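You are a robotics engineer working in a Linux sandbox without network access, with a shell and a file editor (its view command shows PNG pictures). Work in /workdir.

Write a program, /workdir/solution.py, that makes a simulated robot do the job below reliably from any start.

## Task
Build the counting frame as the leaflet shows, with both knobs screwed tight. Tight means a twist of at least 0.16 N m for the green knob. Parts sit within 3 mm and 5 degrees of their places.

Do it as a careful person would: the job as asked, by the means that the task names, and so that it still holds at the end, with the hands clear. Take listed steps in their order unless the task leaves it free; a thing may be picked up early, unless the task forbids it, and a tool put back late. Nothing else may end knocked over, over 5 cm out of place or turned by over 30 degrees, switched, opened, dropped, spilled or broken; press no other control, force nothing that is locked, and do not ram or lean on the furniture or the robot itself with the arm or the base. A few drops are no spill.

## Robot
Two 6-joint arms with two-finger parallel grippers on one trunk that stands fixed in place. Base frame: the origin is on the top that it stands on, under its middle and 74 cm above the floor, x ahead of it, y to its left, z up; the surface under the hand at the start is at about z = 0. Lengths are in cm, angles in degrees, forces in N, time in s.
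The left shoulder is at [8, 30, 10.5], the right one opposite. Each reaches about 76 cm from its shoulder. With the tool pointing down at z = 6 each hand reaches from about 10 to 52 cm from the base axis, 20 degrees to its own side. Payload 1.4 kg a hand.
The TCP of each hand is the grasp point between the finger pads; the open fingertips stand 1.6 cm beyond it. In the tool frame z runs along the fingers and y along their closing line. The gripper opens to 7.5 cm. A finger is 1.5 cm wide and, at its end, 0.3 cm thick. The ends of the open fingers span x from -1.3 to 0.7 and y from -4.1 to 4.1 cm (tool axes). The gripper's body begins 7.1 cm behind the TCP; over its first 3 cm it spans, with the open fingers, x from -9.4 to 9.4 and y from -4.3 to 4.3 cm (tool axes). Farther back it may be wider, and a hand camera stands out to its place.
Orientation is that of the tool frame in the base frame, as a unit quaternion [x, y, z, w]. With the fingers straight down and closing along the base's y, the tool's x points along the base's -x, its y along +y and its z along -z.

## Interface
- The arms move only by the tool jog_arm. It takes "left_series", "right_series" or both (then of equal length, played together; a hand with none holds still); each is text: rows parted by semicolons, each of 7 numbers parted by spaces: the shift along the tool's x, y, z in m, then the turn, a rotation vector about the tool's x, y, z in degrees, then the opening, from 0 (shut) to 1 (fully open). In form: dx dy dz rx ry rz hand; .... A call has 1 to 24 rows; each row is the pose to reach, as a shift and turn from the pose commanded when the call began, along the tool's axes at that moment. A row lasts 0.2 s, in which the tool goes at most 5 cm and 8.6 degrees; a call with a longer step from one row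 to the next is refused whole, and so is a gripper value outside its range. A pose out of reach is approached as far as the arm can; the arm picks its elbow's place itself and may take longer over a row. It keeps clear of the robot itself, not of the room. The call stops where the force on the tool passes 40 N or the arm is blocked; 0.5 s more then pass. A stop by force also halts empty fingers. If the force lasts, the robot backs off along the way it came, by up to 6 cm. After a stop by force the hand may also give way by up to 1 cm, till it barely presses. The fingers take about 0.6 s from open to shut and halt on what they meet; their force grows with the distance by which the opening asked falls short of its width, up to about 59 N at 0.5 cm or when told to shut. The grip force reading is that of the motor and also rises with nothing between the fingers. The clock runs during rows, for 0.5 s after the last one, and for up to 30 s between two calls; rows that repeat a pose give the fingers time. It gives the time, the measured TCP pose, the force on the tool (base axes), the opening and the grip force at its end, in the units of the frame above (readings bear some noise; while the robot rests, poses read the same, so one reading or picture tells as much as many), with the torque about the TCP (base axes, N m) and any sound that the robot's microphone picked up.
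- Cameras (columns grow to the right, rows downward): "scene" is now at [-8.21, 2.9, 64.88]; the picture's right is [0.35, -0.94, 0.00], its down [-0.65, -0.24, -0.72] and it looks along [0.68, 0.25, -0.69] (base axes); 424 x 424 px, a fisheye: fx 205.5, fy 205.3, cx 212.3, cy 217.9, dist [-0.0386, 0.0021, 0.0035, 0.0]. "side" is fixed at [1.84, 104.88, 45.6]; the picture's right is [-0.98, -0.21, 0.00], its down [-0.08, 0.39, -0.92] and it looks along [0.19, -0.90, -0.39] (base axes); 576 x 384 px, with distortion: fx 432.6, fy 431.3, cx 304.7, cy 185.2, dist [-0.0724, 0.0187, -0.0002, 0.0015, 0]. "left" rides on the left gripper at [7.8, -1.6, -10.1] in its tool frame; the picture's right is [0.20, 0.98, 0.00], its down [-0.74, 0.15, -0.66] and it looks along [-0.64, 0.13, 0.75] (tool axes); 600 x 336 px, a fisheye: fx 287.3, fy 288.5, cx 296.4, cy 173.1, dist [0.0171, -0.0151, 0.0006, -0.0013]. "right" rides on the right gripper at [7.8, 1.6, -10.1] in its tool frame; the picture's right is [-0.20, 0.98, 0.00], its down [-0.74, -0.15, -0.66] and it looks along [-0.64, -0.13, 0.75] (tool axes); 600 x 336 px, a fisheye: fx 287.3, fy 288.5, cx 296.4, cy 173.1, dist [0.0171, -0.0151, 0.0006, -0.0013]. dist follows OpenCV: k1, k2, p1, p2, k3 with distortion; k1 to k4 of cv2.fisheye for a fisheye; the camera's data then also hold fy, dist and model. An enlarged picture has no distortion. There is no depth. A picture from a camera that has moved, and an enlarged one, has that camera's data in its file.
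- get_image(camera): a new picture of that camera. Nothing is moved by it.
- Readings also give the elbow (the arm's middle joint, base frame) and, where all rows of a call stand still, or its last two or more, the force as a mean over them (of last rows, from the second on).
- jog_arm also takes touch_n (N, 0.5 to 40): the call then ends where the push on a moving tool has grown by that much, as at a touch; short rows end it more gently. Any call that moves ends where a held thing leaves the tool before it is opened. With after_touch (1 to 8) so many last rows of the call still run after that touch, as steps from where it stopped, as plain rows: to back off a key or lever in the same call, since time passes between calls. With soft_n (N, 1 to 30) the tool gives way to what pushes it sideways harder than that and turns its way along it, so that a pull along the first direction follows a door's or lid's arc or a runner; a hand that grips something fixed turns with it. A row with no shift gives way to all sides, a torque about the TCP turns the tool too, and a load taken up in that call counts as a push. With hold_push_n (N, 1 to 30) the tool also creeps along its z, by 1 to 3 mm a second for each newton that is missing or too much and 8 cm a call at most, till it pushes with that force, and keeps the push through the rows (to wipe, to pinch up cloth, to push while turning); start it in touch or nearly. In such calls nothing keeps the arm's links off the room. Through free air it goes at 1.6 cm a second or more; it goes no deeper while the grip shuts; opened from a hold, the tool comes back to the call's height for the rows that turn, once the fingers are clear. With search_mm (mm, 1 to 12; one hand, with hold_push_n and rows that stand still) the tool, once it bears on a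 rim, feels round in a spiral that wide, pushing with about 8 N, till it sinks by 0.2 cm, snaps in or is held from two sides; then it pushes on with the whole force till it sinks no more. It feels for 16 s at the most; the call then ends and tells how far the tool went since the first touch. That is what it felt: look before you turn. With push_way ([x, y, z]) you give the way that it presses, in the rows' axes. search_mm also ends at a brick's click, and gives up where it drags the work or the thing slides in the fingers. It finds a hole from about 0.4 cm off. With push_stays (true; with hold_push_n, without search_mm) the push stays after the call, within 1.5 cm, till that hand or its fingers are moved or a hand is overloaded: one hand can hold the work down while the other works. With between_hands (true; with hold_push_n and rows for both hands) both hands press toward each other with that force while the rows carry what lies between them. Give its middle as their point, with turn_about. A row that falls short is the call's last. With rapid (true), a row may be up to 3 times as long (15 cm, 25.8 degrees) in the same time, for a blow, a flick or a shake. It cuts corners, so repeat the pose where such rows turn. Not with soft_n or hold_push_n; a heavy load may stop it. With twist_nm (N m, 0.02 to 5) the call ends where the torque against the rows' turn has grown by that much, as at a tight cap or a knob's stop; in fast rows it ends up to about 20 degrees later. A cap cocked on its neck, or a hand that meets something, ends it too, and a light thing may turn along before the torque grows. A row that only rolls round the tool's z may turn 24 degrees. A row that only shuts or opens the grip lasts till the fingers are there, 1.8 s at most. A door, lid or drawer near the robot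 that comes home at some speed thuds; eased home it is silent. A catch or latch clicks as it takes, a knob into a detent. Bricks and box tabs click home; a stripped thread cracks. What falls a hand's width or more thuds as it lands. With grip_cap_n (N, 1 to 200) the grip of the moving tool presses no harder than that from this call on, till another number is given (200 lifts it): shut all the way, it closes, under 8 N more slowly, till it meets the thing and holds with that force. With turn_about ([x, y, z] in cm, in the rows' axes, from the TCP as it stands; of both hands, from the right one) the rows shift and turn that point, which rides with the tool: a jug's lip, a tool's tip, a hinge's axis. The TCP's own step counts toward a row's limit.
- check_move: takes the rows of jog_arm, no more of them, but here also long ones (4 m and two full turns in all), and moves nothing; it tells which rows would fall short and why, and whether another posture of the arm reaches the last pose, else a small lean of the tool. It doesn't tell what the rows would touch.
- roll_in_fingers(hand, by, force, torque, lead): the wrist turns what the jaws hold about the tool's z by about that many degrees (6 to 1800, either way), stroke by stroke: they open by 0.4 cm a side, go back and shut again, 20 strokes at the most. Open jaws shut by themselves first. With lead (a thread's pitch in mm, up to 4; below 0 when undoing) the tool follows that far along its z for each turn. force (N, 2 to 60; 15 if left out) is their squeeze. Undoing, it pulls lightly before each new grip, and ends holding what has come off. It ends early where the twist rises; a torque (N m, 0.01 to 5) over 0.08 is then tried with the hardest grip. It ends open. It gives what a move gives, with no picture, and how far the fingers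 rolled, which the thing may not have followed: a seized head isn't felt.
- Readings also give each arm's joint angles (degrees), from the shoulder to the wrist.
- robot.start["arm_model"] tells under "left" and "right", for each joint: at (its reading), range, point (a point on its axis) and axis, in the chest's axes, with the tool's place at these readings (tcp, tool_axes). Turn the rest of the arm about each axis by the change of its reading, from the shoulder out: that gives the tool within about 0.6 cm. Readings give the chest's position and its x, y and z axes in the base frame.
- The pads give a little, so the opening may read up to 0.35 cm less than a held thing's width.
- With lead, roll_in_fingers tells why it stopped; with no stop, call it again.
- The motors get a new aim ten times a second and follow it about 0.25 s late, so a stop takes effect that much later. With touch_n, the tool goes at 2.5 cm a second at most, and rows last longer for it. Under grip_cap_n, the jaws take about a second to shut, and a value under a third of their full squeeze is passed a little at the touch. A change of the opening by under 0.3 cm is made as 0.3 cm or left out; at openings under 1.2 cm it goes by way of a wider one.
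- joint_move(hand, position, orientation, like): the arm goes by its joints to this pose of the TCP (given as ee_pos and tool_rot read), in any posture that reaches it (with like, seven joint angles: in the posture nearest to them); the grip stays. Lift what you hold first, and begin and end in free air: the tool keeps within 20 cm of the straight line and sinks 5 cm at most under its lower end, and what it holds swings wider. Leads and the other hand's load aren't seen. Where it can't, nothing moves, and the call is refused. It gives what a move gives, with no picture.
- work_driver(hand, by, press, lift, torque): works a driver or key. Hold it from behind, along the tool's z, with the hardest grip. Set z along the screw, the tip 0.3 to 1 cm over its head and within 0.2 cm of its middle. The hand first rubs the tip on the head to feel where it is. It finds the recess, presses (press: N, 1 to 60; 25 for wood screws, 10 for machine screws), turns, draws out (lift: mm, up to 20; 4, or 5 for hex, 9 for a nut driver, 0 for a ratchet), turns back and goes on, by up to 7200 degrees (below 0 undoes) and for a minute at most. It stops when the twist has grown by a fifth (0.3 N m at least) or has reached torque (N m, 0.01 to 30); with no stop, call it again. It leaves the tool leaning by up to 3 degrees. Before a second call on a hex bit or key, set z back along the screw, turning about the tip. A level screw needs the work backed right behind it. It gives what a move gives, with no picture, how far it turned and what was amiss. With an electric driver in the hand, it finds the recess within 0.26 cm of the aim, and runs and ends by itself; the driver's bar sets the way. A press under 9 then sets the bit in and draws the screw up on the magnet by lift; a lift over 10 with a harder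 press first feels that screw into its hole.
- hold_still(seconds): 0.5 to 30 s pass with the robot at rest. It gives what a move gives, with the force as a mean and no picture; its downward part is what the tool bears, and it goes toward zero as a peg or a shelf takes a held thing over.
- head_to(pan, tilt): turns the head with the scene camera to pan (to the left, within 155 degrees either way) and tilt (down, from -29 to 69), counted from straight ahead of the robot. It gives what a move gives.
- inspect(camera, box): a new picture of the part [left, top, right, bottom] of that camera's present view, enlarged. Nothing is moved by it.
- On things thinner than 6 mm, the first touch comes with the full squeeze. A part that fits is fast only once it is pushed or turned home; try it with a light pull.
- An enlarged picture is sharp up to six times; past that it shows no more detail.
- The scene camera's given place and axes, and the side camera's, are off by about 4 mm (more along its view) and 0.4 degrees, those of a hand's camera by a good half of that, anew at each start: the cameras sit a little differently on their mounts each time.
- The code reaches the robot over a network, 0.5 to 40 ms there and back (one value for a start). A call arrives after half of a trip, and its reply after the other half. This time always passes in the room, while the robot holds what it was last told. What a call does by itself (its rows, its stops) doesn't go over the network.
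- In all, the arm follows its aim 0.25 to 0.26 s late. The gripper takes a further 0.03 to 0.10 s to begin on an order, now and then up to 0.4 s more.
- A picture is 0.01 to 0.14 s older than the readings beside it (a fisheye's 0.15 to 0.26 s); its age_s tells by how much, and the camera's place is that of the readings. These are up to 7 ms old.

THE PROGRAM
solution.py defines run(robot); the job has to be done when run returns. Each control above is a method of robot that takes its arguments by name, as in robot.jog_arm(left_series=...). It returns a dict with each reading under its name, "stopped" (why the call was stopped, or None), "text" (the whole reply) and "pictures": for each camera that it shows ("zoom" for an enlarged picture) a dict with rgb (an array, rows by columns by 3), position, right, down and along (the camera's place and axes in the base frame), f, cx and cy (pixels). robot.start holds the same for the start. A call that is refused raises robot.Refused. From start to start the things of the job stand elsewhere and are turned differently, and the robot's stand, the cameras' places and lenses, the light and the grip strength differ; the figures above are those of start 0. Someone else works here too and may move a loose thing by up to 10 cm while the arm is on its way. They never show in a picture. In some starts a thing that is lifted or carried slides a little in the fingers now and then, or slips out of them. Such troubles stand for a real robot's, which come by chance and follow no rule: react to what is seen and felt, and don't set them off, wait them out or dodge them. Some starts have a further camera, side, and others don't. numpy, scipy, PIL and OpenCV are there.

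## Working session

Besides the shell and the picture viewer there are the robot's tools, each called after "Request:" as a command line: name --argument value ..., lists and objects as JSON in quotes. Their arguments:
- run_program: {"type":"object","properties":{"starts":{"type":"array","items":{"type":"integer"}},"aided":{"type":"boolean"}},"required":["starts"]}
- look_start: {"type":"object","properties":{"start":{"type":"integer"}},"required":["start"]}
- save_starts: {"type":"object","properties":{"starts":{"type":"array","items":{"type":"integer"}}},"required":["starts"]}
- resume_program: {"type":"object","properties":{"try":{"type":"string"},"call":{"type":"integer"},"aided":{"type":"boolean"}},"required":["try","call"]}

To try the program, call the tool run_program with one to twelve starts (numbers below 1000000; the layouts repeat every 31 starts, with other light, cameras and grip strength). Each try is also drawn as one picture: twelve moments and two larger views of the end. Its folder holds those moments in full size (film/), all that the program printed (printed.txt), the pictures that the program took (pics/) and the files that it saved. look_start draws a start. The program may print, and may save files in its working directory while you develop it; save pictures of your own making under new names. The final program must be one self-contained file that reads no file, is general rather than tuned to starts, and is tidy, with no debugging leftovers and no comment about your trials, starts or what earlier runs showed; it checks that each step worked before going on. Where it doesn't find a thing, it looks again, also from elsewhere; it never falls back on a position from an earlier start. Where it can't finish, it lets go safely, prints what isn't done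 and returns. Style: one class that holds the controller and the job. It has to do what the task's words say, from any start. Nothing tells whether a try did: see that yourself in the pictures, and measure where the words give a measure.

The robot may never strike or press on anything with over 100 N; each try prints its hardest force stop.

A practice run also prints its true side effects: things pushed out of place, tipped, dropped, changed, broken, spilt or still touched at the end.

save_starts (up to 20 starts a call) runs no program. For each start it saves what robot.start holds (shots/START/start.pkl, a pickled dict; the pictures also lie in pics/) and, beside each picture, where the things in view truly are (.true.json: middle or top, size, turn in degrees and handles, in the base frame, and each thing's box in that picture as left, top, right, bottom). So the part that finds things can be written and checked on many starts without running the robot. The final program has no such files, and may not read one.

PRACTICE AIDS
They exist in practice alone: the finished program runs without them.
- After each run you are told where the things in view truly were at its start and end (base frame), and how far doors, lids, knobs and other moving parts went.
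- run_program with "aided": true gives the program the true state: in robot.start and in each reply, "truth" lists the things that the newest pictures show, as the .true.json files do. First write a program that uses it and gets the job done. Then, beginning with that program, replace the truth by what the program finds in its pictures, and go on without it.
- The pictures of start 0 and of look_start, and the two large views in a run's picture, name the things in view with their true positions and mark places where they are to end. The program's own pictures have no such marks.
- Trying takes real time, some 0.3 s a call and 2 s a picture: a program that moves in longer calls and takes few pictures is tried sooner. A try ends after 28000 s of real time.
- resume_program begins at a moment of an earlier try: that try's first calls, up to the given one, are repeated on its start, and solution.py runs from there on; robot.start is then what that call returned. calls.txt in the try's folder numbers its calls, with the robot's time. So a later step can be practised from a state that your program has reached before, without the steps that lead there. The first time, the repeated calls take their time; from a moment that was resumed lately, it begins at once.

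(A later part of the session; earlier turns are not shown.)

```bash
cd /workdir && cat src/b_state.py src/c_motion.py
```

```text
class FrameBuilder:
    """The controller and the job."""

    def __init__(self, robot):
        self.robot = robot
        self.random = np.random.default_rng(0)
        self.cov = np.zeros((0, 0))     # of all errors that the filter estimates
        self.slots = {}                 # where a thing's errors are in cov
        self.things = {}                # name: kind, parent, pose in the parent's frame
        self.adrift = set()             # things in the filter that are being looked for anew
        self.tight = set()              # the x of each post whose knob is tight
        self.turned = {-POST_X: 0, POST_X: 0}       # how far the knob on each post has been turned
        self.setbacks = 0               # troubles since the last step that worked
        self.arms = {}
        self.lenses = {}
        self.head = np.eye(4)           # the scene camera's pose as the robot gives it
        self.reading = robot.start
        self.put('trunk', 'mount', np.eye(4), [0, 0, 0, 1.2, 1.5, 0])
        self.things['footing'] = dict(kind='footing', parent=None, pose=np.eye(4))
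        for hand in HANDS:
            self.add_arm(hand)
        self.take_reading(robot.start)
        for eye in ('scene',) + HANDS:
            self.add_camera(eye)

    # ---- The estimated state -------------------------------------------------------------

    def reserve(self, name, spread):
        if name not in self.slots:
            self.slots[name] = len(self.cov) + np.arange(6)
            self.cov = np.pad(self.cov, (0, 6))
        slot = self.slots[name]
        self.cov[slot, :] = self.cov[:, slot] = 0
        self.cov[slot, slot] = np.square(spread)

    def add_arm(self, hand):
        model = self.reading['arm_model'][hand]
        chest = np.array(self.reading['chest position'])
        axes, points = unit(np.array(model['axis'])[JOINTS]), np.array(model['point'])[JOINTS] + chest
        screws = np.zeros((6, 4, 4))
        screws[:, :3, :3] = np.cross(np.eye(3)[None], axes[:, None])
        screws[:, :3, 3] = np.cross(points, axes)
        tool = pose(np.array(model['tcp']) + chest, turn(turn_vector(np.array(model['tool_axes']).T)))
        limits = np.array(model['range'])[JOINTS]
        self.arms[hand] = dict(
            axes=axes, points=points, screws=screws, tool=tool, at=np.array(model['at'])[JOINTS],
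            low=limits[:, 0] + JOINT_MARGIN, high=limits[:, 1] - JOINT_MARGIN,
            bias=np.zeros(6), play=np.zeros(6), angles=np.array(model['at'])[JOINTS],
            command=self.read_pose(hand), way=np.zeros(6), trim=np.zeros(6), opening=FULL_OPENING, held=None,
            engaged=False, snags=[])
        self.put(hand + ' mount', 'mount', np.eye(4), [2, 2, 2, 0.3, 0.3, 0.2], 'trunk')
        self.reserve((hand, 'bias'), [0.8, 1.0, 1.0, 2.5, 2.0, 2.0])
        self.reserve((hand, 'play'), PLAY)
        self.pin(hand, [0, 0, 0], None, tool[:3, 3], [0.4] * 3)         # in sum, the errors shift the TCP but little
        for kind in ('finger+', 'finger-', 'palm'):
            self.things[f'{hand} {kind}'] = dict(kind=kind, parent=hand, pose=np.eye(4))

    def add_camera(self, eye):
        view = self.make_view(eye, self.robot.start['pictures'][eye])
        self.lenses[eye] = {key: view[key] for key in ('focal', 'centre', 'fisheye', 'size', 'tint')}
        if eye == 'scene':
            self.head = view['given']
            self.put(eye + ' eye', 'mount', np.eye(4), [0.3, 0.3, 0.5, 0.35, 0.35, 0.35], 'head')
        else:
            mount = self.arms[eye]['mount'] = inverse(self.motor_pose(eye, self.arms[eye]['angles'])) @ view['given']
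            self.put(eye + ' eye', 'mount', mount, [0.17, 0.17, 0.25, 0.2, 0.2, 0.2], eye)

    def put(self, name, kind, local, spread, parent=None):
        """Enters a thing anew, with the spread of its shift and turn in its own axes."""
        self.things[name] = dict(kind=kind, parent=parent, pose=local)
        self.reserve(name, spread)

    def loosen(self, name, spread, frame=None):
        """Lets a thing have shifted and turned by about so much, in its own or another frame."""
        own = self.where(name)
        link = np.linalg.solve(twists(own), twists(own if frame is None else frame)) * spread
        self.cov[np.ix_(self.slots[name], self.slots[name])] += link @ link.T

    def where(self, name):
        """The estimated true pose of a thing or of a hand's TCP."""
        if name is None:
            return np.eye(4)
        if name == 'head':
            return self.head
        if name in HANDS:
            return self.tool_pose(name, self.true_angles(name))
        thing = self.things[name]
        return self.where(thing['parent']) @ thing['pose']

    def true_angles(self, hand):
        arm = self.arms[hand]
        return arm['angles'] + arm['bias'] + arm['play']

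    def sway(self, name):
        """The twist that each of the filter's errors gives to a thing."""
        result = np.zeros((6, len(self.cov)))
        if name in HANDS:
            result = self.sway(name + ' mount')
            axes, points = self.joint_axes(name, self.chain(name, self.true_angles(name)))
            for part in ('bias', 'play'):
                result[:, self.slots[name, part]] = np.radians(np.hstack([np.cross(points, axes), axes]).T)
        elif name in self.things:
            result = self.sway(self.things[name]['parent'])
            if name in self.slots:
                result[:, self.slots[name]] = twists(self.where(name))
        return result

    def correct(self, errors):
        for name, slot in self.slots.items():
            step = errors[slot]
            if name in self.things:
                self.things[name]['pose'] = self.things[name]['pose'] @ pose(step[:3], turn(step[3:]))
            elif name[0] in HANDS:
                self.arms[name[0]][name[1]] = self.arms[name[0]][name[1]] + step

    def attach(self, name, parent):
        """From now on a thing moves with another."""
        own = self.where(name)
        link = np.eye(len(self.cov))
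        link[self.slots[name]] = np.linalg.solve(twists(own), self.sway(name) - self.sway(parent))
        self.cov = link @ self.cov @ link.T
        self.things[name].update(parent=parent, pose=inverse(self.where(parent)) @ own)

    def pin(self, name, point, other, place, spread):
        """Tells the filter that a point of a thing lies at a place of another, along the axes given a spread."""
        frame, point = self.where(other), carry(self.where(name), point)
        known = np.isfinite(spread)
        sway = self.sway(name) - self.sway(other)
        rates = (frame[:3, :3].T @ (sway[:3] + np.cross(sway[3:].T, point).T))[known]
        gain = self.cov @ rates.T @ np.linalg.inv(rates @ self.cov @ rates.T + np.diag(np.square(spread)[known]))
        self.correct(gain @ (place - carry(inverse(frame), point))[known])
        self.cov -= gain @ rates @ self.cov

    def doubt(self, name, other, point):
        """The spread, along x, y and z, of one thing's place against another's at a point."""
        sway = self.sway(name) - self.sway(other)
        shift = sway[:3] + np.cross(sway[3:].T, point).T
        return np.sqrt(np.abs(np.diag(shift @ self.cov @ shift.T)))

    def named(self, *kinds):
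        return [name for name, thing in self.things.items() if thing['kind'] in kinds]

    def loose(self, *kinds):
        return [name for name in self.named(*kinds) if self.things[name]['parent'] != 'base']

    def fitted(self, *kinds, x=None):
        """The parts of some kinds, or of any, that are on the base; with an x, those at that hole or post."""
        return [name for name in self.named(*(kinds or HANDLING)) if self.things[name]['parent'] == 'base'
                and (x is None or abs(self.things[name]['pose'][0, 3] - x) < 2)]

    def vacant(self):
        """The places on the base that are still empty."""
        return [(kind, x, z) for kind, x, z in PLACES
                if all(abs(self.things[name]['pose'][2, 3] - z) > 1.2 for name in self.fitted(kind, x=x))]

    def put_on_base(self, name, kind, x, z):
        self.put(name, kind, pose([x, 0, z]), HANDLING[kind]['play'], 'base')

    def spare_name(self, kind):
        if STOCK[kind] == 1:
            return kind
        return next(name for name in (f'{kind} {i + 1}' for i in range(STOCK[kind])) if name not in self.things)

    def carrying(self):
        return any(arm['held'] for arm in self.arms.values())

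    def snapshot(self):
        return (self.cov.copy(), {name: dict(thing) for name, thing in self.things.items()},
                {hand: (arm['bias'], arm['play']) for hand, arm in self.arms.items()})

    def restore(self, snapshot):
        self.cov = np.pad(snapshot[0], (0, len(self.cov) - len(snapshot[0])))
        self.things = {name: dict(thing) for name, thing in snapshot[1].items()}
        for hand, arm in self.arms.items():
            arm['bias'], arm['play'] = snapshot[2][hand]

    # ---- Kinematics ----------------------------------------------------------------------

    def chain(self, hand, angles):
        """How each link has moved from its pose in the arm's model."""
        arm = self.arms[hand]
        change = np.radians(angles - arm['at'])[..., None, None]
        links = np.eye(4) + np.sin(change) * arm['screws'] + (1 - np.cos(change)) * (arm['screws'] @ arm['screws'])
        links[..., 0, :, :] = self.where(hand + ' mount') @ links[..., 0, :, :]
        for i in range(1, 6):
            links[..., i, :, :] = links[..., i - 1, :, :] @ links[..., i, :, :]
        return links

    def joint_axes(self, hand, links):
        arm = self.arms[hand]
        rotations = links[..., :3, :3]
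        return ((rotations @ arm['axes'][..., None])[..., 0],
                (rotations @ arm['points'][..., None])[..., 0] + links[..., :3, 3])

    def tool_pose(self, hand, angles):
        return self.chain(hand, angles)[..., 5, :, :] @ self.arms[hand]['tool']

    def motor_pose(self, hand, angles):
        """The tool pose that the robot reads, or is to be given, for its motors' angles."""
        return inverse(self.where(hand + ' mount')) @ self.tool_pose(hand, angles)

    def motor_angles(self, hand, reading, seed):
        return self.solve(hand, self.where(hand + ' mount') @ reading, seed)[0][0]

    def solve(self, hand, poses, seed=None):
        """Joint angles for tool poses, and their distance from the joints' limits (below 0: out of reach)."""
        arm = self.arms[hand]
        poses = np.reshape(poses, (-1, 4, 4))
        if seed is None:
            bearing = heading(poses[:, :3, 3] - arm['points'][0])
            roll = (heading(poses[:, :3, 1]) - 90 - bearing + 180) % 360 - 180
            seed = np.tile([0.0, 10, 90, 60, 90, 0], (len(poses), 1))
            seed[:, 0], seed[:, 5] = bearing * arm['axes'][0, 2], roll * arm['axes'][5, 2]
        angles = np.array(np.broadcast_to(seed, (len(poses), 6)), float)
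        weights = np.array([1, 1, 1, 20, 20, 20.0])
        for _ in range(30):
            links = self.chain(hand, angles)
            now = links[:, 5] @ arm['tool']
            axes, points = self.joint_axes(hand, links)
            error = weights * np.hstack([poses[:, :3, 3] - now[:, :3, 3], np.radians(
                turn_vector(poses[:, :3, :3] @ now[:, :3, :3].transpose(0, 2, 1)))])
            if np.abs(error).max() < 1e-3:
                break
            rates = weights * np.concatenate([np.cross(axes, now[:, None, :3, 3] - points), axes], 2)
            step = np.degrees(np.linalg.solve(rates @ rates.transpose(0, 2, 1) + 0.5 * np.eye(6),
                                              rates @ error[..., None])[..., 0])
            angles += step * np.minimum(1, 25 / (np.abs(step).max(1, keepdims=True) + 1e-9))
        motors = angles - arm['bias']
        margin = np.minimum(motors - arm['low'], arm['high'] - motors).min(1)
        return angles, np.where(np.abs(error).max(1) < 0.02, margin, -99.0)

    # ---- Motion --------------------------------------------------------------------------

    def read_pose(self, hand):
        return pose(self.reading[hand + '_ee_pos'], Rotation.from_quat(self.reading[hand + '_tool_rot']).as_matrix())

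    def width(self, hand):
        return self.reading[hand + '_gripper_width']

    def take_reading(self, reply, moved=None):
        self.reading = reply
        for hand, arm in self.arms.items():
            # The TCP is read more finely than the joints, so it sets their last digit.
            coarse = np.array(reply[hand + '_joint angles'])[JOINTS]
            position = reply[hand + '_ee_pos']
            angles = self.motor_angles(hand, pose(position, self.motor_pose(hand, coarse)[:3, :3]), coarse)
            if hand == moved:
                # A joint that has moved has taken up its play anew.
                kept = 0.94 * np.exp(-np.abs(angles - arm['angles']) / 8)
                slot = self.slots[hand, 'play']
                self.cov[slot, :] *= kept[:, None]
                self.cov[:, slot] *= kept
                self.cov[slot, slot] += PLAY ** 2 * (1 - kept ** 2)
                arm['play'] = arm['play'] * kept
            arm['angles'] = angles
            for kind, side in (('finger+', 0.5), ('finger-', -0.5)):
                self.things[f'{hand} {kind}']['pose'] = pose([0, side * self.width(hand), 0])

    def send(self, hand, commands, rest=1, **options):
        """Plays commanded tool poses as rows. Tells whether the robot's own body has left room for them."""
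        arm, poses = self.arms[hand], []
        for goal in commands:
            last = poses[-1] if poses else arm['command']
            step = inverse(last) @ goal
            shift, vector = step[:3, 3], turn_vector(step[:3, :3])
            count = int(max(np.linalg.norm(shift) / 4.8, np.linalg.norm(vector) / 8.3)) + 1
            poses += [last @ pose(shift * i / count, turn(vector * i / count)) for i in range(1, count + 1)]
        poses += [poses[-1]] * rest
        while poses:
            steps = inverse(arm['command']) @ np.array(poses[:24])
            vectors = turn_vector(steps[:, :3, :3])
            count = int(np.argmax(np.append(np.linalg.norm(vectors, axis=1) > 150, True)))
            rows = np.column_stack([steps[:, :3, 3] / 100, vectors, np.full(len(steps), arm['opening'] / FULL_OPENING)])
            text = '; '.join(' '.join(f'{value:.6f}' for value in row) for row in rows[:count])
            reply = self.robot.jog_arm(**{hand + '_series': text}, **options)
            self.take_reading(reply, hand)
            arm['command'], poses = poses[count - 1], poses[count:]
            cut_short = reply['stopped'] or 'out of reach' in reply['text']
            if cut_short:
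                self.halt(hand)
            self.check_load(hand)
            if cut_short and "robot's body" in reply['text']:
                return False
            if reply['stopped'] or cut_short and poses:
                raise RuntimeError(f'the {hand} hand was stopped')
        return True

    def halt(self, hand):
        """Commands the pose that the hand has. Rows count from the commanded pose, and a stop leaves that in doubt."""
        self.arms[hand].update(command=self.read_pose(hand), way=np.zeros(6))
        position, orientation, angles = (self.reading[f'{hand}_{key}'] for key in ('ee_pos', 'tool_rot', 'joint angles'))
        self.take_reading(self.robot.joint_move(hand=hand, position=position, orientation=orientation, like=angles), hand)

    def check_load(self, hand):
        name = self.arms[hand]['held']
        if name and self.width(hand) < 0.6 * HANDLING[self.things[name]['kind']]['width']:
            self.release(hand)
            raise RuntimeError(f'the {name} has slipped out of the {hand} hand')

    def friction(self, hand, angles, push=0):
        """By how much each joint trails its command, and how far it gives under the arm's weight and a downward push."""
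        links = self.chain(hand, angles)
        axes, points = self.joint_axes(hand, links)
        reach = ((points[2] + points[3]) / 2 - points[1]) @ np.cross(axes[1], UP)
        torques = -push * np.cross(axes, carry(links[5] @ self.arms[hand]['tool'], SEAT) - points)[:, 2] / 100
        return (np.array([0.41, 0.43 + 0.042 * abs(reach), 0.94, 0.93, 0.82, 0.76]),
                np.array([0, -0.01 * reach, -0.2, 0, -0.05, 0]) + self.arms[hand]['trim'] + np.degrees(torques / STIFFNESS))

    def follow(self, hand, path, ease=False, push=0, **options):
        """Moves through true joint angles, pushing down with a force; each command leads its joint by its lag."""
        arm = self.arms[hand]
        path = np.vstack([arm['angles'], np.reshape(path, (-1, 6)) - arm['bias'] - arm['play']])
        if ease:
            path = np.vstack([path[:-1], path[-2] + np.outer([0.5, 0.8, 0.95, 1], path[-1] - path[-2])])
        mark, commands = arm['angles'].copy(), []
        for angles in path[1:]:
            moved = np.abs(angles - mark) > 0.15
            arm['way'], mark = np.where(moved, np.sign(angles - mark), arm['way']), np.where(moved, angles, mark)
            lag, sag = self.friction(hand, angles, push)
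            commands.append(angles + sag + arm['way'] * lag)
        steps = np.diff(np.vstack([path, path[-1]]), axis=0)
        commands = np.vstack([commands + DELAY * (steps[:-1] + steps[1:]) / 2, commands[-1]])
        commands = np.clip(commands, arm['low'] - JOINT_MARGIN + 0.5, arm['high'] + JOINT_MARGIN - 0.5)
        if not self.send(hand, self.motor_pose(hand, commands), 0, **options):
            arm['snags'].append(self.motor_pose(hand, path[-1]))
            raise RuntimeError(f"the {hand} hand has come too near the robot's body")

    def levers(self, hand, point):
        """How far a point that the hand carries goes for a degree of each joint."""
        axes, points = self.joint_axes(hand, self.chain(hand, self.true_angles(hand)))
        return np.radians(np.cross(axes, point - points))

    def astray(self, hand, posture, points):
        """How far carried points are off the arc on which the shoulder takes them to a posture."""
        error = (posture - self.true_angles(hand)) * (1 - SHOULDER)
        return max(np.linalg.norm(np.cross(error @ levers, unit(levers[1])))
                   for levers in (self.levers(hand, point) for point in points))

    def settle(self, hand, posture, points, within):
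        """Rocks all joints but the shoulder into a posture with a dying swing, which friction cannot hold up."""
        arm = self.arms[hand]
        levers = self.levers(hand, np.mean(points, axis=0))
        signs = np.array([1, 0, 1, -1, -np.sign(levers[0] @ levers[4]), 1])
        swing = np.append(np.linspace(3.2, 0.9, 12) * (-1.0) ** np.arange(12), 0)
        start = arm['angles']
        for _ in range(4):
            if self.astray(hand, posture, points) < within and not arm['way'].any():
                break
            wanted = np.where(SHOULDER, start, posture - arm['bias'] - arm['play'])
            lag, sag = self.friction(hand, wanted)
            arm['way'] = np.zeros(6)
            if not self.send(hand, self.motor_pose(hand, wanted + sag + np.outer(swing, signs * lag)), 0):
                self.follow(hand, wanted + arm['bias'] + arm['play'], ease=True)       # there is no room to swing
                break
            arm['trim'] = np.clip(arm['trim'] + 0.6 * (wanted - arm['angles']) * (1 - SHOULDER), -0.5, 0.5)

    def nod(self, hand, angle):
        """Turns the shoulder alone to a true angle. Returns how far short of it the TCP has stopped, downward."""
        arm = self.arms[hand]
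        command = self.motor_angles(hand, arm['command'], arm['angles'])
        change = angle - self.true_angles(hand)[1]
        lag, sag = self.friction(hand, arm['angles'])
        lever = np.linalg.norm(self.levers(hand, self.where(hand)[:3, 3])[1])
        commands = np.tile(command, (int(abs(change) * lever / 0.4) + 1, 1))
        commands[:, 1] = arm['angles'][1] + sag[1] + np.sign(change) * lag[1] + np.linspace(0, change, len(commands) + 1)[1:]
        self.send(hand, self.motor_pose(hand, commands))
        return (angle - self.true_angles(hand)[1]) * lever

    def line(self, hand, goal, step):
        """True joint angles along the straight way from here to a tool pose."""
        start = self.where(hand)
        shift, vector = goal[:3, 3] - start[:3, 3], turn_vector(goal[:3, :3] @ start[:3, :3].T)
        count = int(max(np.linalg.norm(shift) / step, np.linalg.norm(vector) / (3 * step))) + 1
        part = np.arange(1, count + 1)[:, None] / count
        poses = pose(start[:3, 3] + part * shift, turn(part * vector) @ start[:3, :3])
        path, margins = self.solve(hand, poses, self.true_angles(hand))
        if margins.min() < -2.5:
            raise RuntimeError(f'the {hand} hand cannot reach {goal[:3, 3].round(1)}')
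        return path

    def glide(self, hand, goal, step=0.8):
        self.follow(hand, self.line(hand, goal, step))

    def set_opening(self, hand, opening):
        self.arms[hand]['opening'] = opening
        self.send(hand, [self.arms[hand]['command']], 0)
```

```bash
cd /workdir && cat src/f_handle.py
```

```text
    # ---- Choosing grips ------------------------------------------------------------------

    def rate(self, hand, poses, opening, ignore):
        """The cost of each row of tool poses, by reach, room and ease. Infinite where it cannot be done."""
        shoulder = self.arms[hand]['points'][0]
        offset = poses[:, 0, :3, 3] - shoulder
        roll = (heading(poses[:, 0, :3, 1]) - 90 - heading(offset) + 180) % 360 - 180
        costs = np.where((np.abs(roll) < 125) & (np.linalg.norm(offset, axis=1) < 70), (roll / 70) ** 2, np.inf)
        for snag in self.arms[hand]['snags']:
            costs += 4 * np.exp(-np.sum(((poses[:, 0] - snag) * [4, 4, 4, 0.25]) ** 2, axis=(1, 2)))
        margins, gaps = np.full(len(poses), 99.0), np.full(len(poses), 99.0)
        for column in range(poses.shape[1]):
            open_ = np.flatnonzero(np.isfinite(costs))
            if not len(open_):
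                return costs
            angles, margin = self.solve(hand, poses[open_, column])
            margins[open_] = np.minimum(margins[open_], margin)
            gaps[open_] = np.minimum(gaps[open_], self.clearance(hand, angles, opening, None, ignore, alone=True))
            costs[(margins < 0) | (gaps < 0.1)] = np.inf
        return costs + 2 * np.exp(-np.maximum(margins, 0) / 4) + 4 * np.exp(-np.maximum(gaps, 0) / 0.5)

    def holds(self, hand, kind, frame, grips, name=None):
        """For each grip, the best tool pose that holds a part at a pose and lifts it from there, and its cost."""
        tools = frame @ upright([0, 0, 0], np.array(HANDLING[kind]['spins'], float)) @ grips[:, None]
        rows = np.stack([tools, pose(LIFT * UP) @ tools, tools @ pose([0, 0, -3])], 2)
        costs = self.rate(hand, rows.reshape(-1, 3, 4, 4), HANDLING[kind]['opening'], (name, 'table', 'tray'))
        costs = costs.reshape(tools.shape[:2])
        return tools[np.arange(len(tools)), costs.argmin(1)], costs.min(1)

    def options(self, kind, frame, name=None):
        """The tool poses and the costs of holding a part at a pose, by hand and grip."""
        tools, costs = zip(*(self.holds(hand, kind, frame, HANDLING[kind]['grips'], name) for hand in HANDS))
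        return np.array(tools), np.array(costs)

    @staticmethod
    def cheapest(kind, costs):
        """The hand and the grip that cost least, as an index, and that cost. Upright and central grips are liked."""
        grips = HANDLING[kind]['grips']
        tilts = np.degrees(np.arccos(-grips[:, 2, 2]))
        costs = costs + ((tilts - 14) / (14 if kind == 'rod' else 25)) ** 2 + 0.2 * np.abs(carry(grips, SEAT)[:, 0])
        index = np.unravel_index(costs.argmin(), costs.shape)
        return index, costs[index]

    def arc(self, hand, point, grip, name=None):
        """The longest clockwise run of azimuths through which a hand can turn a knob at a point."""
        azimuths = heading(point - self.arms[hand]['points'][0]) + np.arange(108, -109, -6)
        tools = upright(point, azimuths) @ grip
        rows = np.stack([tools, pose(1.8 * UP) @ tools], 1)
        free = np.flatnonzero(np.isfinite(self.rate(hand, rows, HANDLING['knob']['opening'], (name,))))
        return azimuths[max(np.split(free, np.flatnonzero(np.diff(free) > 1) + 1), key=len)]

    def arc_costs(self, point, name=None):
        """The costs of turning a knob at a point, by hand and grip."""
        sizes = np.array([[len(self.arc(hand, point, grip, name)) if grip[2, 2] > -0.95 and grip[0, 2] > 0 else 0
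                           for grip in HANDLING['knob']['grips']] for hand in HANDS])
        return np.where(sizes > 10, (20 / np.maximum(sizes, 1)) ** 2 - 0.5, np.inf)

    def room(self, name, frames):
        """How far a thing's footprint would be from all else on the table, at each of some poses."""
        part = SHAPES[self.things[name]['kind']][0]
        spans = [np.linspace(-half, half, int(half) + 2) for half in part['half'][:2]]
        points = carry(frames, lattice(*spans, [0])) * [1, 1, 0] + 0.2 * UP
        return np.min([self.distance(frame, solid_, points).min(1) for other, frame, solid_ in self.placed_solids()
                       if other != name and self.things[other]['parent'] is None], axis=0)

    def free_spots(self, name):
        """Poses on the bare table for a part, those handiest for both arms first."""
        kind = self.things[name]['kind']
        places = lattice(np.arange(12, 46, 3), np.arange(-39, 40, 3), [-SHAPES[kind][0]['points'][:, 2].min()])
        yaws = np.arange(0.0, 180, 20) if kind == 'rail' else np.zeros(1)
        spots = upright(np.repeat(places, len(yaws), 0), np.tile(yaws, len(places)))
        radii = np.array([np.linalg.norm(spots[:, :2, 3] - self.arms[hand]['points'][0, :2], axis=1) for hand in HANDS])
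        gaps = self.room(name, spots)
        order = np.argsort(np.hypot(*(radii - 30)) - 2 * np.minimum(gaps, 5) + 4 * self.random.random(len(spots)))
        return spots[order[gaps[order] > 1.5]]

    # ---- Handling ------------------------------------------------------------------------

    def park(self, hand):
        posture = WAITING if self.arms[hand]['held'] else PARKED
        if np.abs(self.true_angles(hand) - posture).max() > 10:
            self.travel(hand, posture)

    def poise(self, hand, aim, height, spots, within):
        """Lines the hand up at a height over a tool pose, so that the shoulder alone will lower it there.

        The pose is asked of aim after each look; spots are the points of the tool's frame that must be in line.
        Returns the shoulder's angle at that pose and the TCP's way for a degree of it.
        """
        for looks in range(5):
            posture = self.line(hand, aim(), 5)[-1]
            points = carry(self.where(hand), spots)
            lever = np.linalg.norm(self.levers(hand, self.where(hand)[:3, 3])[1])
            raised = posture - SHOULDER * height / lever
            if looks == 4 or looks and self.astray(hand, posture, points) < 1.5 * within:
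                return posture[1], lever
            if not looks or np.abs(raised - self.true_angles(hand)).max() > 0.8:
                self.follow(hand, self.subdivide(hand, [self.true_angles(hand), raised], 0.8))
            self.settle(hand, posture, carry(self.where(hand), spots), within)
            self.peer(hand, carry(aim(), spots))

    def true_up(self, hand, goal, within):
        """Brings the fingers, which have come close to a tool pose, to within some distance of it."""
        posture, seat = self.line(hand, goal, 5)[-1], carry(goal, SEAT)
        lever = self.levers(hand, seat)[1]
        for _ in range(3):
            if self.astray(hand, posture, [seat]) > within:
                self.settle(hand, posture, [seat], 0.7 * within)
            short = (seat - carry(self.where(hand), SEAT)) @ unit(lever)
            if abs(short) > within:
                self.nod(hand, self.true_angles(hand)[1] + short / np.linalg.norm(lever))
            miss = np.linalg.norm(carry(self.where(hand), SEAT) - seat)
            if miss < 0.45:
                break
        if miss > 0.75:
            raise RuntimeError(f'the {hand} hand does not get to {seat.round(1)}')

    def approach(self, hand, name, tool):
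        """Sets the open fingers round a thing, with the tool at a pose that follows the thing's estimate."""
        kind = self.things[name]['kind']
        self.park(HANDS[hand == 'left'])
        self.arms[hand]['opening'] = HANDLING[kind]['opening']
        grip = inverse(self.where(name)) @ tool
        mark = 'base' if self.things[name]['parent'] == 'base' else name

        def aim(back):
            return self.where(name) @ grip @ pose(-back * UP)

        self.travel(hand, aim(4.5))
        self.watch(hand, mark)
        self.glide(hand, aim(2))
        self.watch(hand, mark)
        self.glide(hand, aim(0), 0.6)
        self.true_up(hand, aim(0), 0.18)

    def shut(self, hand, name):
        width = HANDLING[self.things[name]['kind']]['width']
        self.set_opening(hand, 0)
        if abs(self.width(hand) - width) > 0.15 + 0.1 * width:
            raise RuntimeError(f'the {hand} hand has not got hold of the {name}')

    def take(self, hand, name, tool):
        """Grips a part with the tool at a pose, and lifts it."""
        kind = self.things[name]['kind']
        if kind == 'rod':
            self.loosen(name, [0.2, 0.2, 0, 1.5, 1.5, 0], self.where(name) @ pose(ROD_LENGTH / 2 * UP))
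        self.approach(hand, name, tool)
        self.look(hand)
        self.shut(hand, name)
        self.arms[hand].update(held=name, origin=self.where(name))
        self.attach(name, hand)
        # The fingers centre what they shut on.
        seat = self.where(hand) @ pose(SEAT)
        spot = carry(inverse(self.where(name)), seat[:3, 3]) * UP
        self.loosen(name, [0.05, 0.5, 0.1, 2, 1, 2], seat)
        offsets = {'rod': ([0, 0, 0], [0, 0, -10]), 'rail': ([-10, 0, 0], [10, 0, 0], [0, 0, -5])}
        for offset in offsets.get(kind, ([0, 0, 0],)):
            self.pin(name, spot + offset, hand, [0, 0, 0], [FREE, 0.05 + 0.01 * np.linalg.norm(offset), FREE])
        if kind == 'rod':
            self.draw_out(hand, name)
        else:
            self.glide(hand, pose(LIFT * UP) @ self.where(hand), 0.6)
        self.watch(hand, name)

    def draw_out(self, hand, name):
        """Lifts a gripped rod out of the holder. It is stood more upright first, since a leaning rod jams."""
        foot = self.arms[hand]['origin'][:3, 3]
        frame = self.where(name)
        tool = pose(foot, turn(0.7 * np.degrees(np.cross(frame[:3, 2], UP))) @ frame[:3, :3]) @ inverse(self.things[name]['pose'])
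        self.glide(hand, tool, 0.2)
        self.glide(hand, pose(LIFT * UP) @ tool, 0.4)
        if self.rods_risen(self.picture(hand)):
            self.glide(hand, tool, 0.4)
            self.release(hand)
            raise RuntimeError(f'the {name} sticks in the holder')

    def rods_risen(self, view):
        """Tells whether the rods that should stand in the holder reach higher than they did."""
        camera, fits = self.where(view['eye'] + ' eye'), []
        for rod in self.loose('rod'):
            if self.things[rod]['parent'] is None:
                axis = carry(self.where(rod), np.outer(ROD_LENGTH + np.linspace(0.8, 1.8, 6), UP))
                across = unit(np.cross(axis[0] - camera[:3, 3], UP))
                pixels = self.project(view, camera, axis + np.linspace(-1.5, 1.5, 11)[:, None, None] * across)
                wood = self.sample(self.paint_map(view, 'wood'), pixels).mean(1)
                fits.append(wood[3:-3].max() - wood[[0, -1]].max())
        return len(fits) > 0 and np.mean(fits) > 0.65

    def tool_for(self, hand, goal, plan):
        """The tool pose that gives the held part a pose; the part may turn about its z to suit the planned tool pose."""
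        kind, local = self.load(hand)
        spin = heading(plan[:3, 1]) - heading((goal @ inverse(local))[:3, 1])
        return goal @ upright([0, 0, 0], 180 * round(spin / 180) if kind == 'rail' else spin) @ inverse(local)

    def best_put(self, hand, goal):
        """The best tool pose for giving the held part a pose, or None."""
        kind, local = self.load(hand)
        tools, costs = self.holds(hand, kind, goal, inverse(local)[None])
        return tools[0] if np.isfinite(costs[0]) else None

    def release(self, hand):
        name = self.arms[hand]['held']
        self.attach(name, None)
        self.arms[hand].update(held=None, engaged=False)
        self.set_opening(hand, HANDLING[self.things[name]['kind']]['opening'])

    def back_off(self, hand):
        self.glide(hand, self.where(hand) @ pose([0, 0, -3]))

    def set_down(self, hand, spots):
        """Stands the held part on the first of some spots that the hand can reach."""
        name = self.arms[hand]['held']
        for spot in spots[:60]:
            plan = self.best_put(hand, spot)
            if plan is not None:
                break
        else:
            raise RuntimeError(f'there is no place to set the {name} down')
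        self.travel(hand, pose(LIFT * UP) @ plan)
        self.watch(hand, name)
        self.glide(hand, self.tool_for(hand, pose(-0.1 * UP) @ spot, plan), 0.4)
        self.release(hand)
        frame = self.where(name)
        self.put(name, self.things[name]['kind'], upright([*frame[:2, 3], spot[2, 3]], heading(frame[:3, 0])),
                 [0.3, 0.3, 0.03, 0, 0, 1])
        self.back_off(hand)
        self.look(hand)

    def put_back(self, hand):
        """Stands the held part where it was taken from, or else on the bare table."""
        self.set_down(hand, [self.arms[hand]['origin'], *self.free_spots(self.arms[hand]['held'])])

    def fetch(self, names, put_costs):
        """Gets one of some like parts into a hand with a grip that suits its place. Returns that hand.

        The costs at the place are given by hand and grip. If no hand can do it all, the part goes by way of the table.
        """
        if not names:
            raise RuntimeError('a part is missing')
        for hand, arm in self.arms.items():
            if arm['held'] in names:
                return hand
        kind = self.things[names[0]]['kind']
        put_costs = put_costs + self.setbacks * self.random.random(put_costs.shape)     # to try other grips
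        takes = [self.options(kind, self.where(name), name) for name in names]
        choices = [self.cheapest(kind, costs + put_costs) for _, costs in takes]
        i = np.argmin([cost for _, cost in choices])
        index, cost = choices[i]
        if np.isfinite(cost):
            self.take(HANDS[index[0]], names[i], takes[i][0][index])
            return HANDS[index[0]]
        i = np.argmin([costs.min() for _, costs in takes])
        if kind != 'rod' and np.isfinite(put_costs.min() + takes[i][1].min()):
            for spot in self.free_spots(names[i])[:60]:
                between = self.options(kind, spot, names[i])[1]
                index, cost = self.cheapest(kind, takes[i][1] + between)
                if np.isfinite(cost) and self.cheapest(kind, between + put_costs)[1] < put_costs.min() + 3:
                    self.take(HANDS[index[0]], names[i], takes[i][0][index])
                    self.set_down(HANDS[index[0]], [spot])
                    return self.fetch([names[i]], put_costs)
        raise RuntimeError(f'no hand can bring the {names[i]} to its place')

    def enter(self, hand, goal, plan, spots, press):
        """Sets the held part onto or into its mate, which it first touches at the pose that goal gives.

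        From there press takes over, with what poise has returned, and tells whether the part has gone in.
        """
        name = self.arms[hand]['held']
        if plan is None:
            raise RuntimeError(f'the {hand} hand cannot bring the {name} to its place')
        offset = np.zeros(3)

        def aim():
            return pose(offset) @ self.tool_for(hand, goal(), plan)

        self.park(HANDS[hand == 'left'])
        self.travel(hand, pose(1.8 * UP) @ aim())
        self.watch(hand, name, 'base')
        # The hand's camera judges distance least well, so further tries lie nearer to it and farther from it.
        ahead = unit((self.where(hand + ' eye') - self.where(hand))[:3, 3] * [1, 1, 0])
        aside = np.cross(UP, ahead)
        for offset in (0 * ahead, 0 * ahead, 0.22 * ahead, -0.22 * ahead, 0.22 * aside, -0.22 * aside):
            lowering = self.poise(hand, aim, 0.9, carry(self.things[name]['pose'], spots), 0.06)
            self.arms[hand]['engaged'] = self.load(hand)[0] in ('rail', 'knob')       # these may hold on to the base
            if press(*lowering):
                return
            self.glide(hand, pose((aim()[2, 3] + 1.2 - self.where(hand)[2, 3]) * UP) @ self.where(hand), 0.4)
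            self.arms[hand]['engaged'] = False
            self.watch(hand, name, 'base')
        raise RuntimeError(f'the {name} does not go in')

    def slide_in(self, hand, goal, depth, spots):
        """Enters the held part at the pose that goal gives, and lowers it from there by a depth."""
        name, plan = self.arms[hand]['held'], self.best_put(hand, pose(-depth * UP) @ goal())

        def press(angle, lever):
            if all(way - self.nod(hand, angle + way / lever) < sunk for way, sunk in ((1.0, 0.4), (1.7, 0.55))):
                return False
            self.glide(hand, self.tool_for(hand, pose(-(depth + 0.2) * UP) @ goal(), plan), 0.3)
            self.peer(hand, carry(self.where(name), spots))
            return self.where(name)[2, 3] < goal()[2, 3] - depth + 0.45

        self.enter(hand, goal, plan, spots, press)
```

```bash
cd /workdir && cat src/d_vision.py
```

```text
    # ---- Pictures ------------------------------------------------------------------------

    def make_view(self, eye, picture):
        rgb = picture['rgb'].astype(np.float32)
        axes = np.array([picture['right'], picture['down'], picture['along']]).T
        red, green, blue = np.log(cv2.GaussianBlur(rgb, (0, 0), 0.8) + 12).transpose(2, 0, 1)
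        greenness, warmth = 2 * green - red - blue, red - blue
        if eye in self.lenses:
            tint = self.lenses[eye]['tint']
        else:
            grey = (np.abs(greenness) < 0.12) & (warmth < 0.08) & (warmth > -0.3) & (green > 3.9)
            tint = float(np.median(greenness[grey])) if grey.sum() > 500 else 0.0
        return dict(eye=eye, rgb=rgb, sharp=cv2.GaussianBlur(rgb, (0, 0), 0.7), soft=cv2.GaussianBlur(rgb, (0, 0), 3.5),
                    given=pose(picture['position'], turn(turn_vector(axes))),
                    focal=np.array([picture['f'], picture.get('fy', picture['f'])]),
                    centre=np.array([picture['cx'], picture['cy']]), size=np.array(rgb.shape[1::-1]),
                    fisheye=picture['dist'] if picture.get('model') == 'fisheye' else None,
                    tint=tint, greenness=greenness - tint, warmth=warmth, level=green, paints={})

    def picture(self, eye, points=None):
        """A new view from a camera: all of it, or enlarged round some points."""
        if points is None:
            picture = self.robot.get_image(camera=eye)['pictures'][eye]
        else:
            lens = self.lenses[eye]
            pixels = self.project(lens, self.where(eye + ' eye'), np.reshape(points, (-1, 3)))
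            pixels = np.clip(pixels, 0, lens['size'])
            half = np.clip(np.ptp(pixels, axis=0).max() / 2 + 10, lens['size'].max() / 12, lens['size'].min() / 2 - 1)
            middle = np.clip((pixels.min(0) + pixels.max(0)) / 2, half, lens['size'] - half)
            box = [int(value) for value in np.concatenate([middle - half, middle + half])]
            picture = self.robot.inspect(camera=eye, box=box)['pictures']['zoom']
        view = self.make_view(eye, picture)
        if eye == 'scene':
            self.head = view['given']
        else:
            arm = self.arms[eye]
            arm['angles'] = self.motor_angles(eye, view['given'] @ inverse(arm['mount']), arm['angles'])
        return view

    def turn_head(self, point):
        offset = np.asarray(point) - self.head[:3, 3]
        pan, tilt = heading(offset), np.degrees(np.arctan2(-offset[2], np.hypot(*offset[:2])))
        if unit(offset) @ self.head[:3, 2] < np.cos(np.radians(12)):
            self.take_reading(self.robot.head_to(pan=float(pan), tilt=float(min(tilt, 68))))
            self.take_reading(self.robot.hold_still(seconds=0.5))
            self.picture('scene')
            self.loosen('scene eye', [0.02, 0.02, 0.02, 0.03, 0.03, 0.03])

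    def head_view(self, points):
        self.turn_head((np.min(points, axis=0) + np.max(points, axis=0)) / 2)
        return self.picture('scene', points)

    @staticmethod
    def project(lens, camera, points):
        local = (points - camera[:3, 3]) @ camera[:3, :3]
        if lens['fisheye'] is None:
            return lens['centre'] + lens['focal'] * local[..., :2] / np.maximum(local[..., 2:], 1e-3)
        radius = np.linalg.norm(local[..., :2], axis=-1, keepdims=True) + 1e-9
        angle = np.arctan2(radius, local[..., 2:])
        bent = angle * np.polyval(np.append(lens['fisheye'][::-1], 1), np.minimum(angle ** 2, 2))
        return lens['centre'] + lens['focal'] * local[..., :2] / radius * bent

    @staticmethod
    def sample(image, pixels):
        grid = pixels.reshape(-1, pixels.shape[-2], 2).astype(np.float32)
        values = cv2.remap(image, grid, None, cv2.INTER_LINEAR, borderMode=cv2.BORDER_REPLICATE)
        return values.reshape(pixels.shape[:-1] + image.shape[2:])

    @staticmethod
    def paint_map(view, paint):
        """How well each pixel's colour fits a paint, from 0 to 1."""
        if paint not in view['paints']:
            def rise(values, low, high):
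                return np.clip((values - low) / (high - low), 0, 1)
            green, warm, level = view['greenness'], view['warmth'], view['level']
            view['paints'][paint] = {
                'wood': lambda: rise(green, 0.0, 0.07) * rise(green, 0.38, 0.24) * rise(warm - np.maximum(green, 0.1), -0.02, 0.09),
                'red': lambda: rise(green, -0.2, -0.4) * rise(warm, 0.15, 0.4),
                'yellow': lambda: rise(green, 0.2, 0.4) * rise(warm, 0.3, 0.6),
                'blue': lambda: rise(warm, -0.3, -0.55),
                'green': lambda: rise(green, 0.2, 0.45) * rise(warm, 0.35, 0.15),
                'dark': lambda: rise(np.abs(green), 0.25, 0.12) * rise(warm, 0.3, 0.15) * rise(level, 5.1, 4.8),
                'steel': lambda: rise(np.abs(green), 0.25, 0.12) * rise(warm, 0.2, 0.05),
                'hole': lambda: rise(cv2.blur(level, (45, 45)) - level, 0.1, 0.4),
                'white': lambda: rise(np.abs(green), 0.12, 0.06) * rise(warm, 0.2, 0.1) * rise(level, 4.6, 4.85),
            }[paint]().astype(np.float32)
        return view['paints'][paint]

    # ---- Tracking by outlines ------------------------------------------------------------

    def placed_solids(self):
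        solids = []
        for name, thing in self.things.items():
            frame, standing = self.where(name), thing['kind'] == 'rod' and thing['parent'] is None
            solids += [(name, frame, part) for part in SHAPES['standing rod' if standing else thing['kind']]]
        return solids

    @staticmethod
    def hidden(eye, points, solids, owners):
        """Which points lie behind one of the solids, other than the one that they belong to."""
        result = np.zeros(len(points), bool)
        rays = points - eye
        lengths = np.linalg.norm(rays, axis=1)
        for index, (_, frame, part) in enumerate(solids):
            if part['flat']:
                continue
            middle = carry(frame, part['middle']) - eye
            near = np.linalg.norm(np.cross(rays, middle), axis=1) < (np.linalg.norm(part['half']) + 0.2) * lengths
            near = np.flatnonzero(near & ~result & (owners != index))
            planes = part['planes']
            room = 0.06 - planes[:, :3] @ carry(inverse(frame), eye) - planes[:, 3]
            slopes = rays[near] @ frame[:3, :3] @ planes[:, :3].T + 1e-9
            enter = np.where(slopes < 0, room / slopes, 0).max(1)
            leave = np.where(slopes > 0, room / slopes, 9).min(1)
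            result[near] = (enter < leave) & (enter < 1)
        return result

    def behind_arms(self, eye, points):
        """Which points lie behind an arm or the body of a hand."""
        balls = np.vstack([np.hstack([limbs, tool[:, :BODY_BALLS]])[0]
                           for limbs, tool in (self.arm_balls(hand, self.true_angles(hand)) for hand in HANDS)])
        centres, radii = balls[:, :3] - eye, balls[:, 3]
        squares, along = np.sum(centres ** 2, axis=1), unit(points - eye) @ centres.T
        between = (along > 0) & (along < np.linalg.norm(points - eye, axis=1)[:, None]) & (squares > (radii + 3) ** 2)
        return np.any(between & (squares - along ** 2 < radii ** 2), axis=1)

    def outline(self, view, names, spacing=5):
        """Points on the visible outlines of things, with their outward directions and their owners."""
        camera = self.where(view['eye'] + ' eye')
        eye = camera[:3, 3]
        solids = self.placed_solids()
        found = [np.zeros((0, 7))]
        for index, (name, frame, part) in enumerate(solids):
            if name not in names or part['paint'] is None:
                continue
            corners = carry(frame, part['points'])
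            rays = unit(corners - eye)
            ahead = unit(rays.mean(0))
            if (rays @ ahead).min() < 0.1 or (rays @ camera[:3, 2]).max() < 0.3:
                continue
            across = unit(np.cross(ahead, [0.31, 0.53, 0.79]))
            flat = rays @ np.array([across, np.cross(ahead, across)]).T / (rays @ ahead)[:, None]
            ring = cv2.convexHull((1000 * flat).astype(np.float32), returnPoints=False)[:, 0]
            after = np.roll(ring, -1)
            run = np.append(0, np.cumsum(np.linalg.norm(rays[after] - rays[ring], axis=1))) * view['focal'][0]
            count = int(np.clip(run[-1] / spacing, 12, 1500))
            at = np.interp((np.arange(count) + 0.5) * run[-1] / count, run, np.arange(len(run)))
            side = at.astype(int)
            first, second = corners[ring[side]], corners[after[side]]
            weight = (at - side) / np.linalg.norm(second - eye, axis=1)
            weight /= weight + (1 - at + side) / np.linalg.norm(first - eye, axis=1)
            outward = unit(np.cross(first - eye, second - eye))
            outward *= -np.sign(outward @ ahead)[:, None]
            found.append(np.column_stack([first + weight[:, None] * (second - first), outward, np.full(count, index)]))
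        found = np.vstack(found)
        pixels = self.project(view, camera, found[:, :3])
        found = found[np.all((pixels > 4) & (pixels < view['size'] - 5), axis=1)
                      & (unit(found[:, :3] - eye) @ camera[:3, 2] > 0.45)]
        owners = found[:, 6].astype(int)
        edge = dict(points=found[:, :3], outward=found[:, 3:6], owners=owners,
                    names=np.array([name for name, _, _ in solids])[owners],
                    paints=np.array([str(part['paint']) for _, _, part in solids])[owners])
        nearer = 0.5 * np.array([part['flat'] for _, _, part in solids])[owners, None] * unit(eye - edge['points'])
        seen = ~self.hidden(eye, edge['points'] + nearer, solids, owners) & ~self.behind_arms(eye, edge['points'])
        return {key: values[seen] for key, values in edge.items()}

    def linearise(self, view, edge):
        """The outline's pixels, their outward normals, and how the filter's errors would move them."""
        camera, points = self.where(view['eye'] + ' eye'), edge['points']
        pixels = self.project(view, camera, points)
        slopes = np.stack([(self.project(view, camera, points + 1e-4 * axis) - pixels) * 1e4 for axis in np.eye(3)], 2)
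        along = unit((slopes @ np.cross(edge['outward'], points - camera[:3, 3])[..., None])[..., 0])
        normals = np.column_stack([-along[:, 1], along[:, 0]])
        normals *= np.sign(np.einsum('ni,nij,nj->n', normals, slopes, edge['outward']))[:, None]
        by_twist = np.concatenate([slopes, np.cross(points[:, None], slopes)], 2)
        flow = np.zeros((len(points), 2, len(self.cov)))
        own = self.sway(view['eye'] + ' eye')
        for name in set(edge['names']):
            flow[edge['names'] == name] = by_twist[edge['names'] == name] @ (self.sway(name) - own)
        return pixels, normals, flow

    def paint_at(self, view, paints, pixels):
        """The fit of each outline point's paint at its row of pixels."""
        values = np.zeros(pixels.shape[:-1], np.float32)
        for paint in set(paints):
            values[paints == paint] = self.sample(self.paint_map(view, paint), pixels[paints == paint])
        return values

    def search(self, view, names, root):
        """Tries out many likely errors and returns those under which the outlines fit the colours best."""
        edge = self.outline(view, names)
        if len(edge['points']) < 8:
            return np.zeros(len(root))
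        chosen = self.random.permutation(len(edge['points']))[:350]
        edge = {key: values[chosen] for key, values in edge.items()}
        pixels, normals, flow = self.linearise(view, edge)
        spreads = flow.reshape(-1, len(root)) @ root
        sizes, modes = np.linalg.eigh(spreads.T @ spreads / len(pixels))
        sizes = np.sqrt(np.abs(sizes[::-1]))
        modes = root @ modes[:, ::-1][:, :min(8, np.sum(sizes > 1.2))]
        count = modes.shape[1]
        if not count:
            return np.zeros(len(root))
        moves = (flow @ modes).astype(np.float32)
        best, spread = np.zeros((1, count)), 1.4 * (sizes[:count] / sizes[0]) ** 0.5
        for scale in (1, 0.5, 0.25, 0.12, 0.06):
            tries = best[self.random.integers(len(best), size=700)]
            tries = np.vstack([best, tries + self.random.normal(size=tries.shape) * scale * spread])
            shifted = pixels[:, None] + (moves @ tries.T.astype(np.float32)).transpose(0, 2, 1)
            step = max(2.5, 0.25 * scale * sizes[0]) * normals[:, None]
            fit = self.paint_at(view, edge['paints'], shifted - step) - self.paint_at(view, edge['paints'], shifted + step)
            score = 60 * fit.mean(0) - 0.5 * np.sum(tries ** 2, axis=1)
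            best, spread = tries[np.argsort(-score)[:12]], 1.4 * (sizes[0] / sizes[:count]) ** 0.5
        return modes @ best[0]

    def find_edges(self, view, edge, pixels, normals, reach, size):
        """Along each normal, the offset of the likeliest edge and how far it can be trusted."""
        offsets = np.arange(-np.ceil(reach.max()) - 1, np.ceil(reach.max()) + 1.1, 0.5)

        def line(shift):
            return pixels[:, None] + (offsets + shift)[..., None] * normals[:, None]

        along = 1.5 * np.column_stack([-normals[:, 1], normals[:, 0]])[:, None]
        sharp, soft = (sum(self.sample(image, line(0.5) + side * along) - self.sample(image, line(-0.5) + side * along)
                           for side in (-1, 0, 1)) / 3 for image in (view['sharp'], view['soft']))
        change = sharp - soft
        change = 2.5 * change - 1.5 * change.mean(2, keepdims=True)
        strength = 1.35 * np.linalg.norm(change, axis=2) / (self.sample(view['soft'], line(0)).mean((1, 2))[:, None] + 20)
        strength *= np.sum(sharp * (sharp - soft), axis=2) > 0
        # Lacquer mirrors the room at its rim and shows its colour only farther in.
        rim = np.where(np.isin(edge['paints'], LACQUERS), 0.2 * size, 0)[:, None]
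        inside = np.max([self.paint_at(view, edge['paints'], line(-depth)) for depth in (2, 2 + rim / 2, 3 + rim)], axis=0)
        paint = (inside * (1 - 0.6 * self.paint_at(view, edge['paints'], line(3))))[:, 1:-1]
        before, peak, after = strength[:, :-2], strength[:, 1:-1], strength[:, 2:]
        trust = (peak >= before) * (peak > after) * peak ** 2 / (peak ** 2 + 0.07 ** 2) * paint
        offsets = offsets[1:-1]
        pick = np.arange(len(pixels)), np.argmax(trust * peak ** 0.3 * np.exp(-(offsets / reach[:, None]) ** 2), axis=1)
        bend = np.minimum(before[pick] - 2 * peak[pick] + after[pick], -1e-6)
        return offsets[pick[1]] + np.clip(0.25 * (before[pick] - after[pick]) / bend, -0.5, 0.5), trust[pick]

    def track(self, view, names=None):
        """Updates the filter from the outlines in a view. Returns the share of each outline that was found."""
        if names is None:
            names = [name for name in self.things if name in self.slots]
        values, vectors = np.linalg.eigh(self.cov)
        root = (vectors * np.sqrt(np.abs(values)))[:, values > 1e-7]
        total = self.search(view, names, root)
        self.correct(total)
        support, count = {}, root.shape[1]
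        for reach in (10, 7, 5, 3.5, 2.5, 2.5):
            edge = self.outline(view, names)
            if len(edge['points']) < 8:
                break
            pixels, normals, flow = self.linearise(view, edge)
            rates = np.einsum('ni,nij->nj', normals, flow)
            eye = self.where(view['eye'] + ' eye')[:3, 3]
            size = view['focal'][0] / np.linalg.norm(edge['points'] - eye, axis=1)       # pixels to the cm
            scale = max(1, np.median(size) / 35)
            reach = np.minimum(np.maximum(4 * np.linalg.norm(rates @ root, axis=1), 3.5 * scale), reach * scale)
            offsets, trust = self.find_edges(view, edge, pixels, normals, reach, size)
            offsets += rates @ total
            # In any one view, each solid may look a little too large or small, and a little shifted.
            quirks = np.column_stack([np.hypot(0.35, 0.015 * size), normals * np.hypot(0.15, 0.015 * size)[:, None]])
            owned = edge['owners'][:, None] == np.unique(edge['owners'])
            design = np.hstack([rates @ root, (owned[:, :, None] * quirks[:, None]).reshape(len(pixels), -1)])
            misfit = offsets - rates @ total
            for _ in range(3):
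                weights = trust / (1 + (misfit / (0.45 * reach)) ** 2) ** 2
                weighted = design.T * (weights / (0.7 ** 2 + (0.03 * size) ** 2))
                information = weighted @ design + np.eye(len(weighted))
                solution = np.linalg.solve(information, weighted @ offsets)
                misfit = offsets - design @ solution
            self.correct(root @ solution[:count] - total)
            total = root @ solution[:count]
            self.cov = root @ np.linalg.inv(information)[:count, :count] @ root.T
            support = {str(name): (float(weights[edge['names'] == name].mean()), int(np.sum(edge['names'] == name)))
                       for name in set(edge['names'])}
        return support

    def explain(self, views, names, scales):
        """Tracks some views under each guess at which of some things has moved, and how far, and keeps the best guess.

        Returns the thing that has moved, if any, and for each thing its support in all views and its least belief in one.
        """
        before, best = self.snapshot(), (-1,)
        for moved, scale in [(None, 0), *product(names, scales)]:
            self.restore(before)
            if moved and self.things[moved]['parent'] in HANDS:
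                self.loosen(moved, scale * SLIDE, self.where(self.things[moved]['parent']) @ pose(SEAT))
            elif moved:
                self.loosen(moved, scale ** 0.5 * NUDGE)
            supports, pooled, least = [self.track(view) for view in views], {}, {}
            for name in names:
                shares, counts = np.minimum([support.get(name, (0, 0)) for support in supports], 60).T
                pooled[name] = shares @ counts / max(counts.sum(), 1), counts.sum()
                least[name] = self.belief(shares, counts).min()
            score = sum(self.belief(*found) for found in pooled.values()) - 0.07 * scale ** 0.5
            if score > best[0]:
                best = (score, moved, pooled, least, self.snapshot())
        self.restore(best[4])
        return best[1:4]

    @staticmethod
    def belief(share, count):
        """The share of an outline that was found, drawn toward a middling one where few points are in view."""
        return (share * count + 0.4 * 8) / (count + 8)

    def shows(self, view, name):
        """Tracks a view and tells whether a thing is plain to see in it."""
        share, count = self.track(view).get(name, (0, 0))
        return count >= 6 and share > 0.3

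    def watch(self, hand, *names):
        """Makes sure of some things with a hand's camera, and with the head's too where that leaves a doubt.

        A rod always does, as one view tells little of how it leans.
        """
        if 'base' in names:
            self.loosen('base', CREEP)
        view, before = self.picture(hand), self.snapshot()
        moved, support, _ = self.explain([view], names, [1])
        doubtful = [name for name in names
                    if name == moved or support[name][0] < 0.3 or support[name][1] < 20 or self.things[name]['kind'] == 'rod']
        if doubtful:
            self.restore(before)
            views = [self.head_view(np.vstack([self.corners(name) for name in doubtful])), view]
            before = self.snapshot()
            support = self.explain(views, names, [1, 3])[1]
            for name in names:
                if self.belief(*support[name]) < 0.23 and self.things[name]['parent'] not in HANDS:
                    self.restore(before)
                    raise RuntimeError(f'the {name} is not where it was')

    def look(self, hand):
        self.track(self.picture(hand))

    def peer(self, hand, points):
        """Looks closely, with a hand's camera and the head's, at the part in that hand and round some points."""
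        name, points = self.arms[hand]['held'], (points[:, None] + [[3, 3, 3], [-3, -3, -3]]).reshape(-1, 3)
        views = [self.picture(hand), self.picture(hand, points), self.head_view(points)]
        before = self.snapshot()
        if self.explain(views, [name], [])[2][name] < 0.22:
            self.restore(before)
            if self.explain(views, [name], [1, 3])[2][name] < 0.12:
                self.restore(before)
                raise RuntimeError(f'the {name} is not seen in the {hand} hand')

    def corners(self, name):
        return carry(self.where(name), np.vstack([part['points'] for part in SHAPES[self.things[name]['kind']]]))
```

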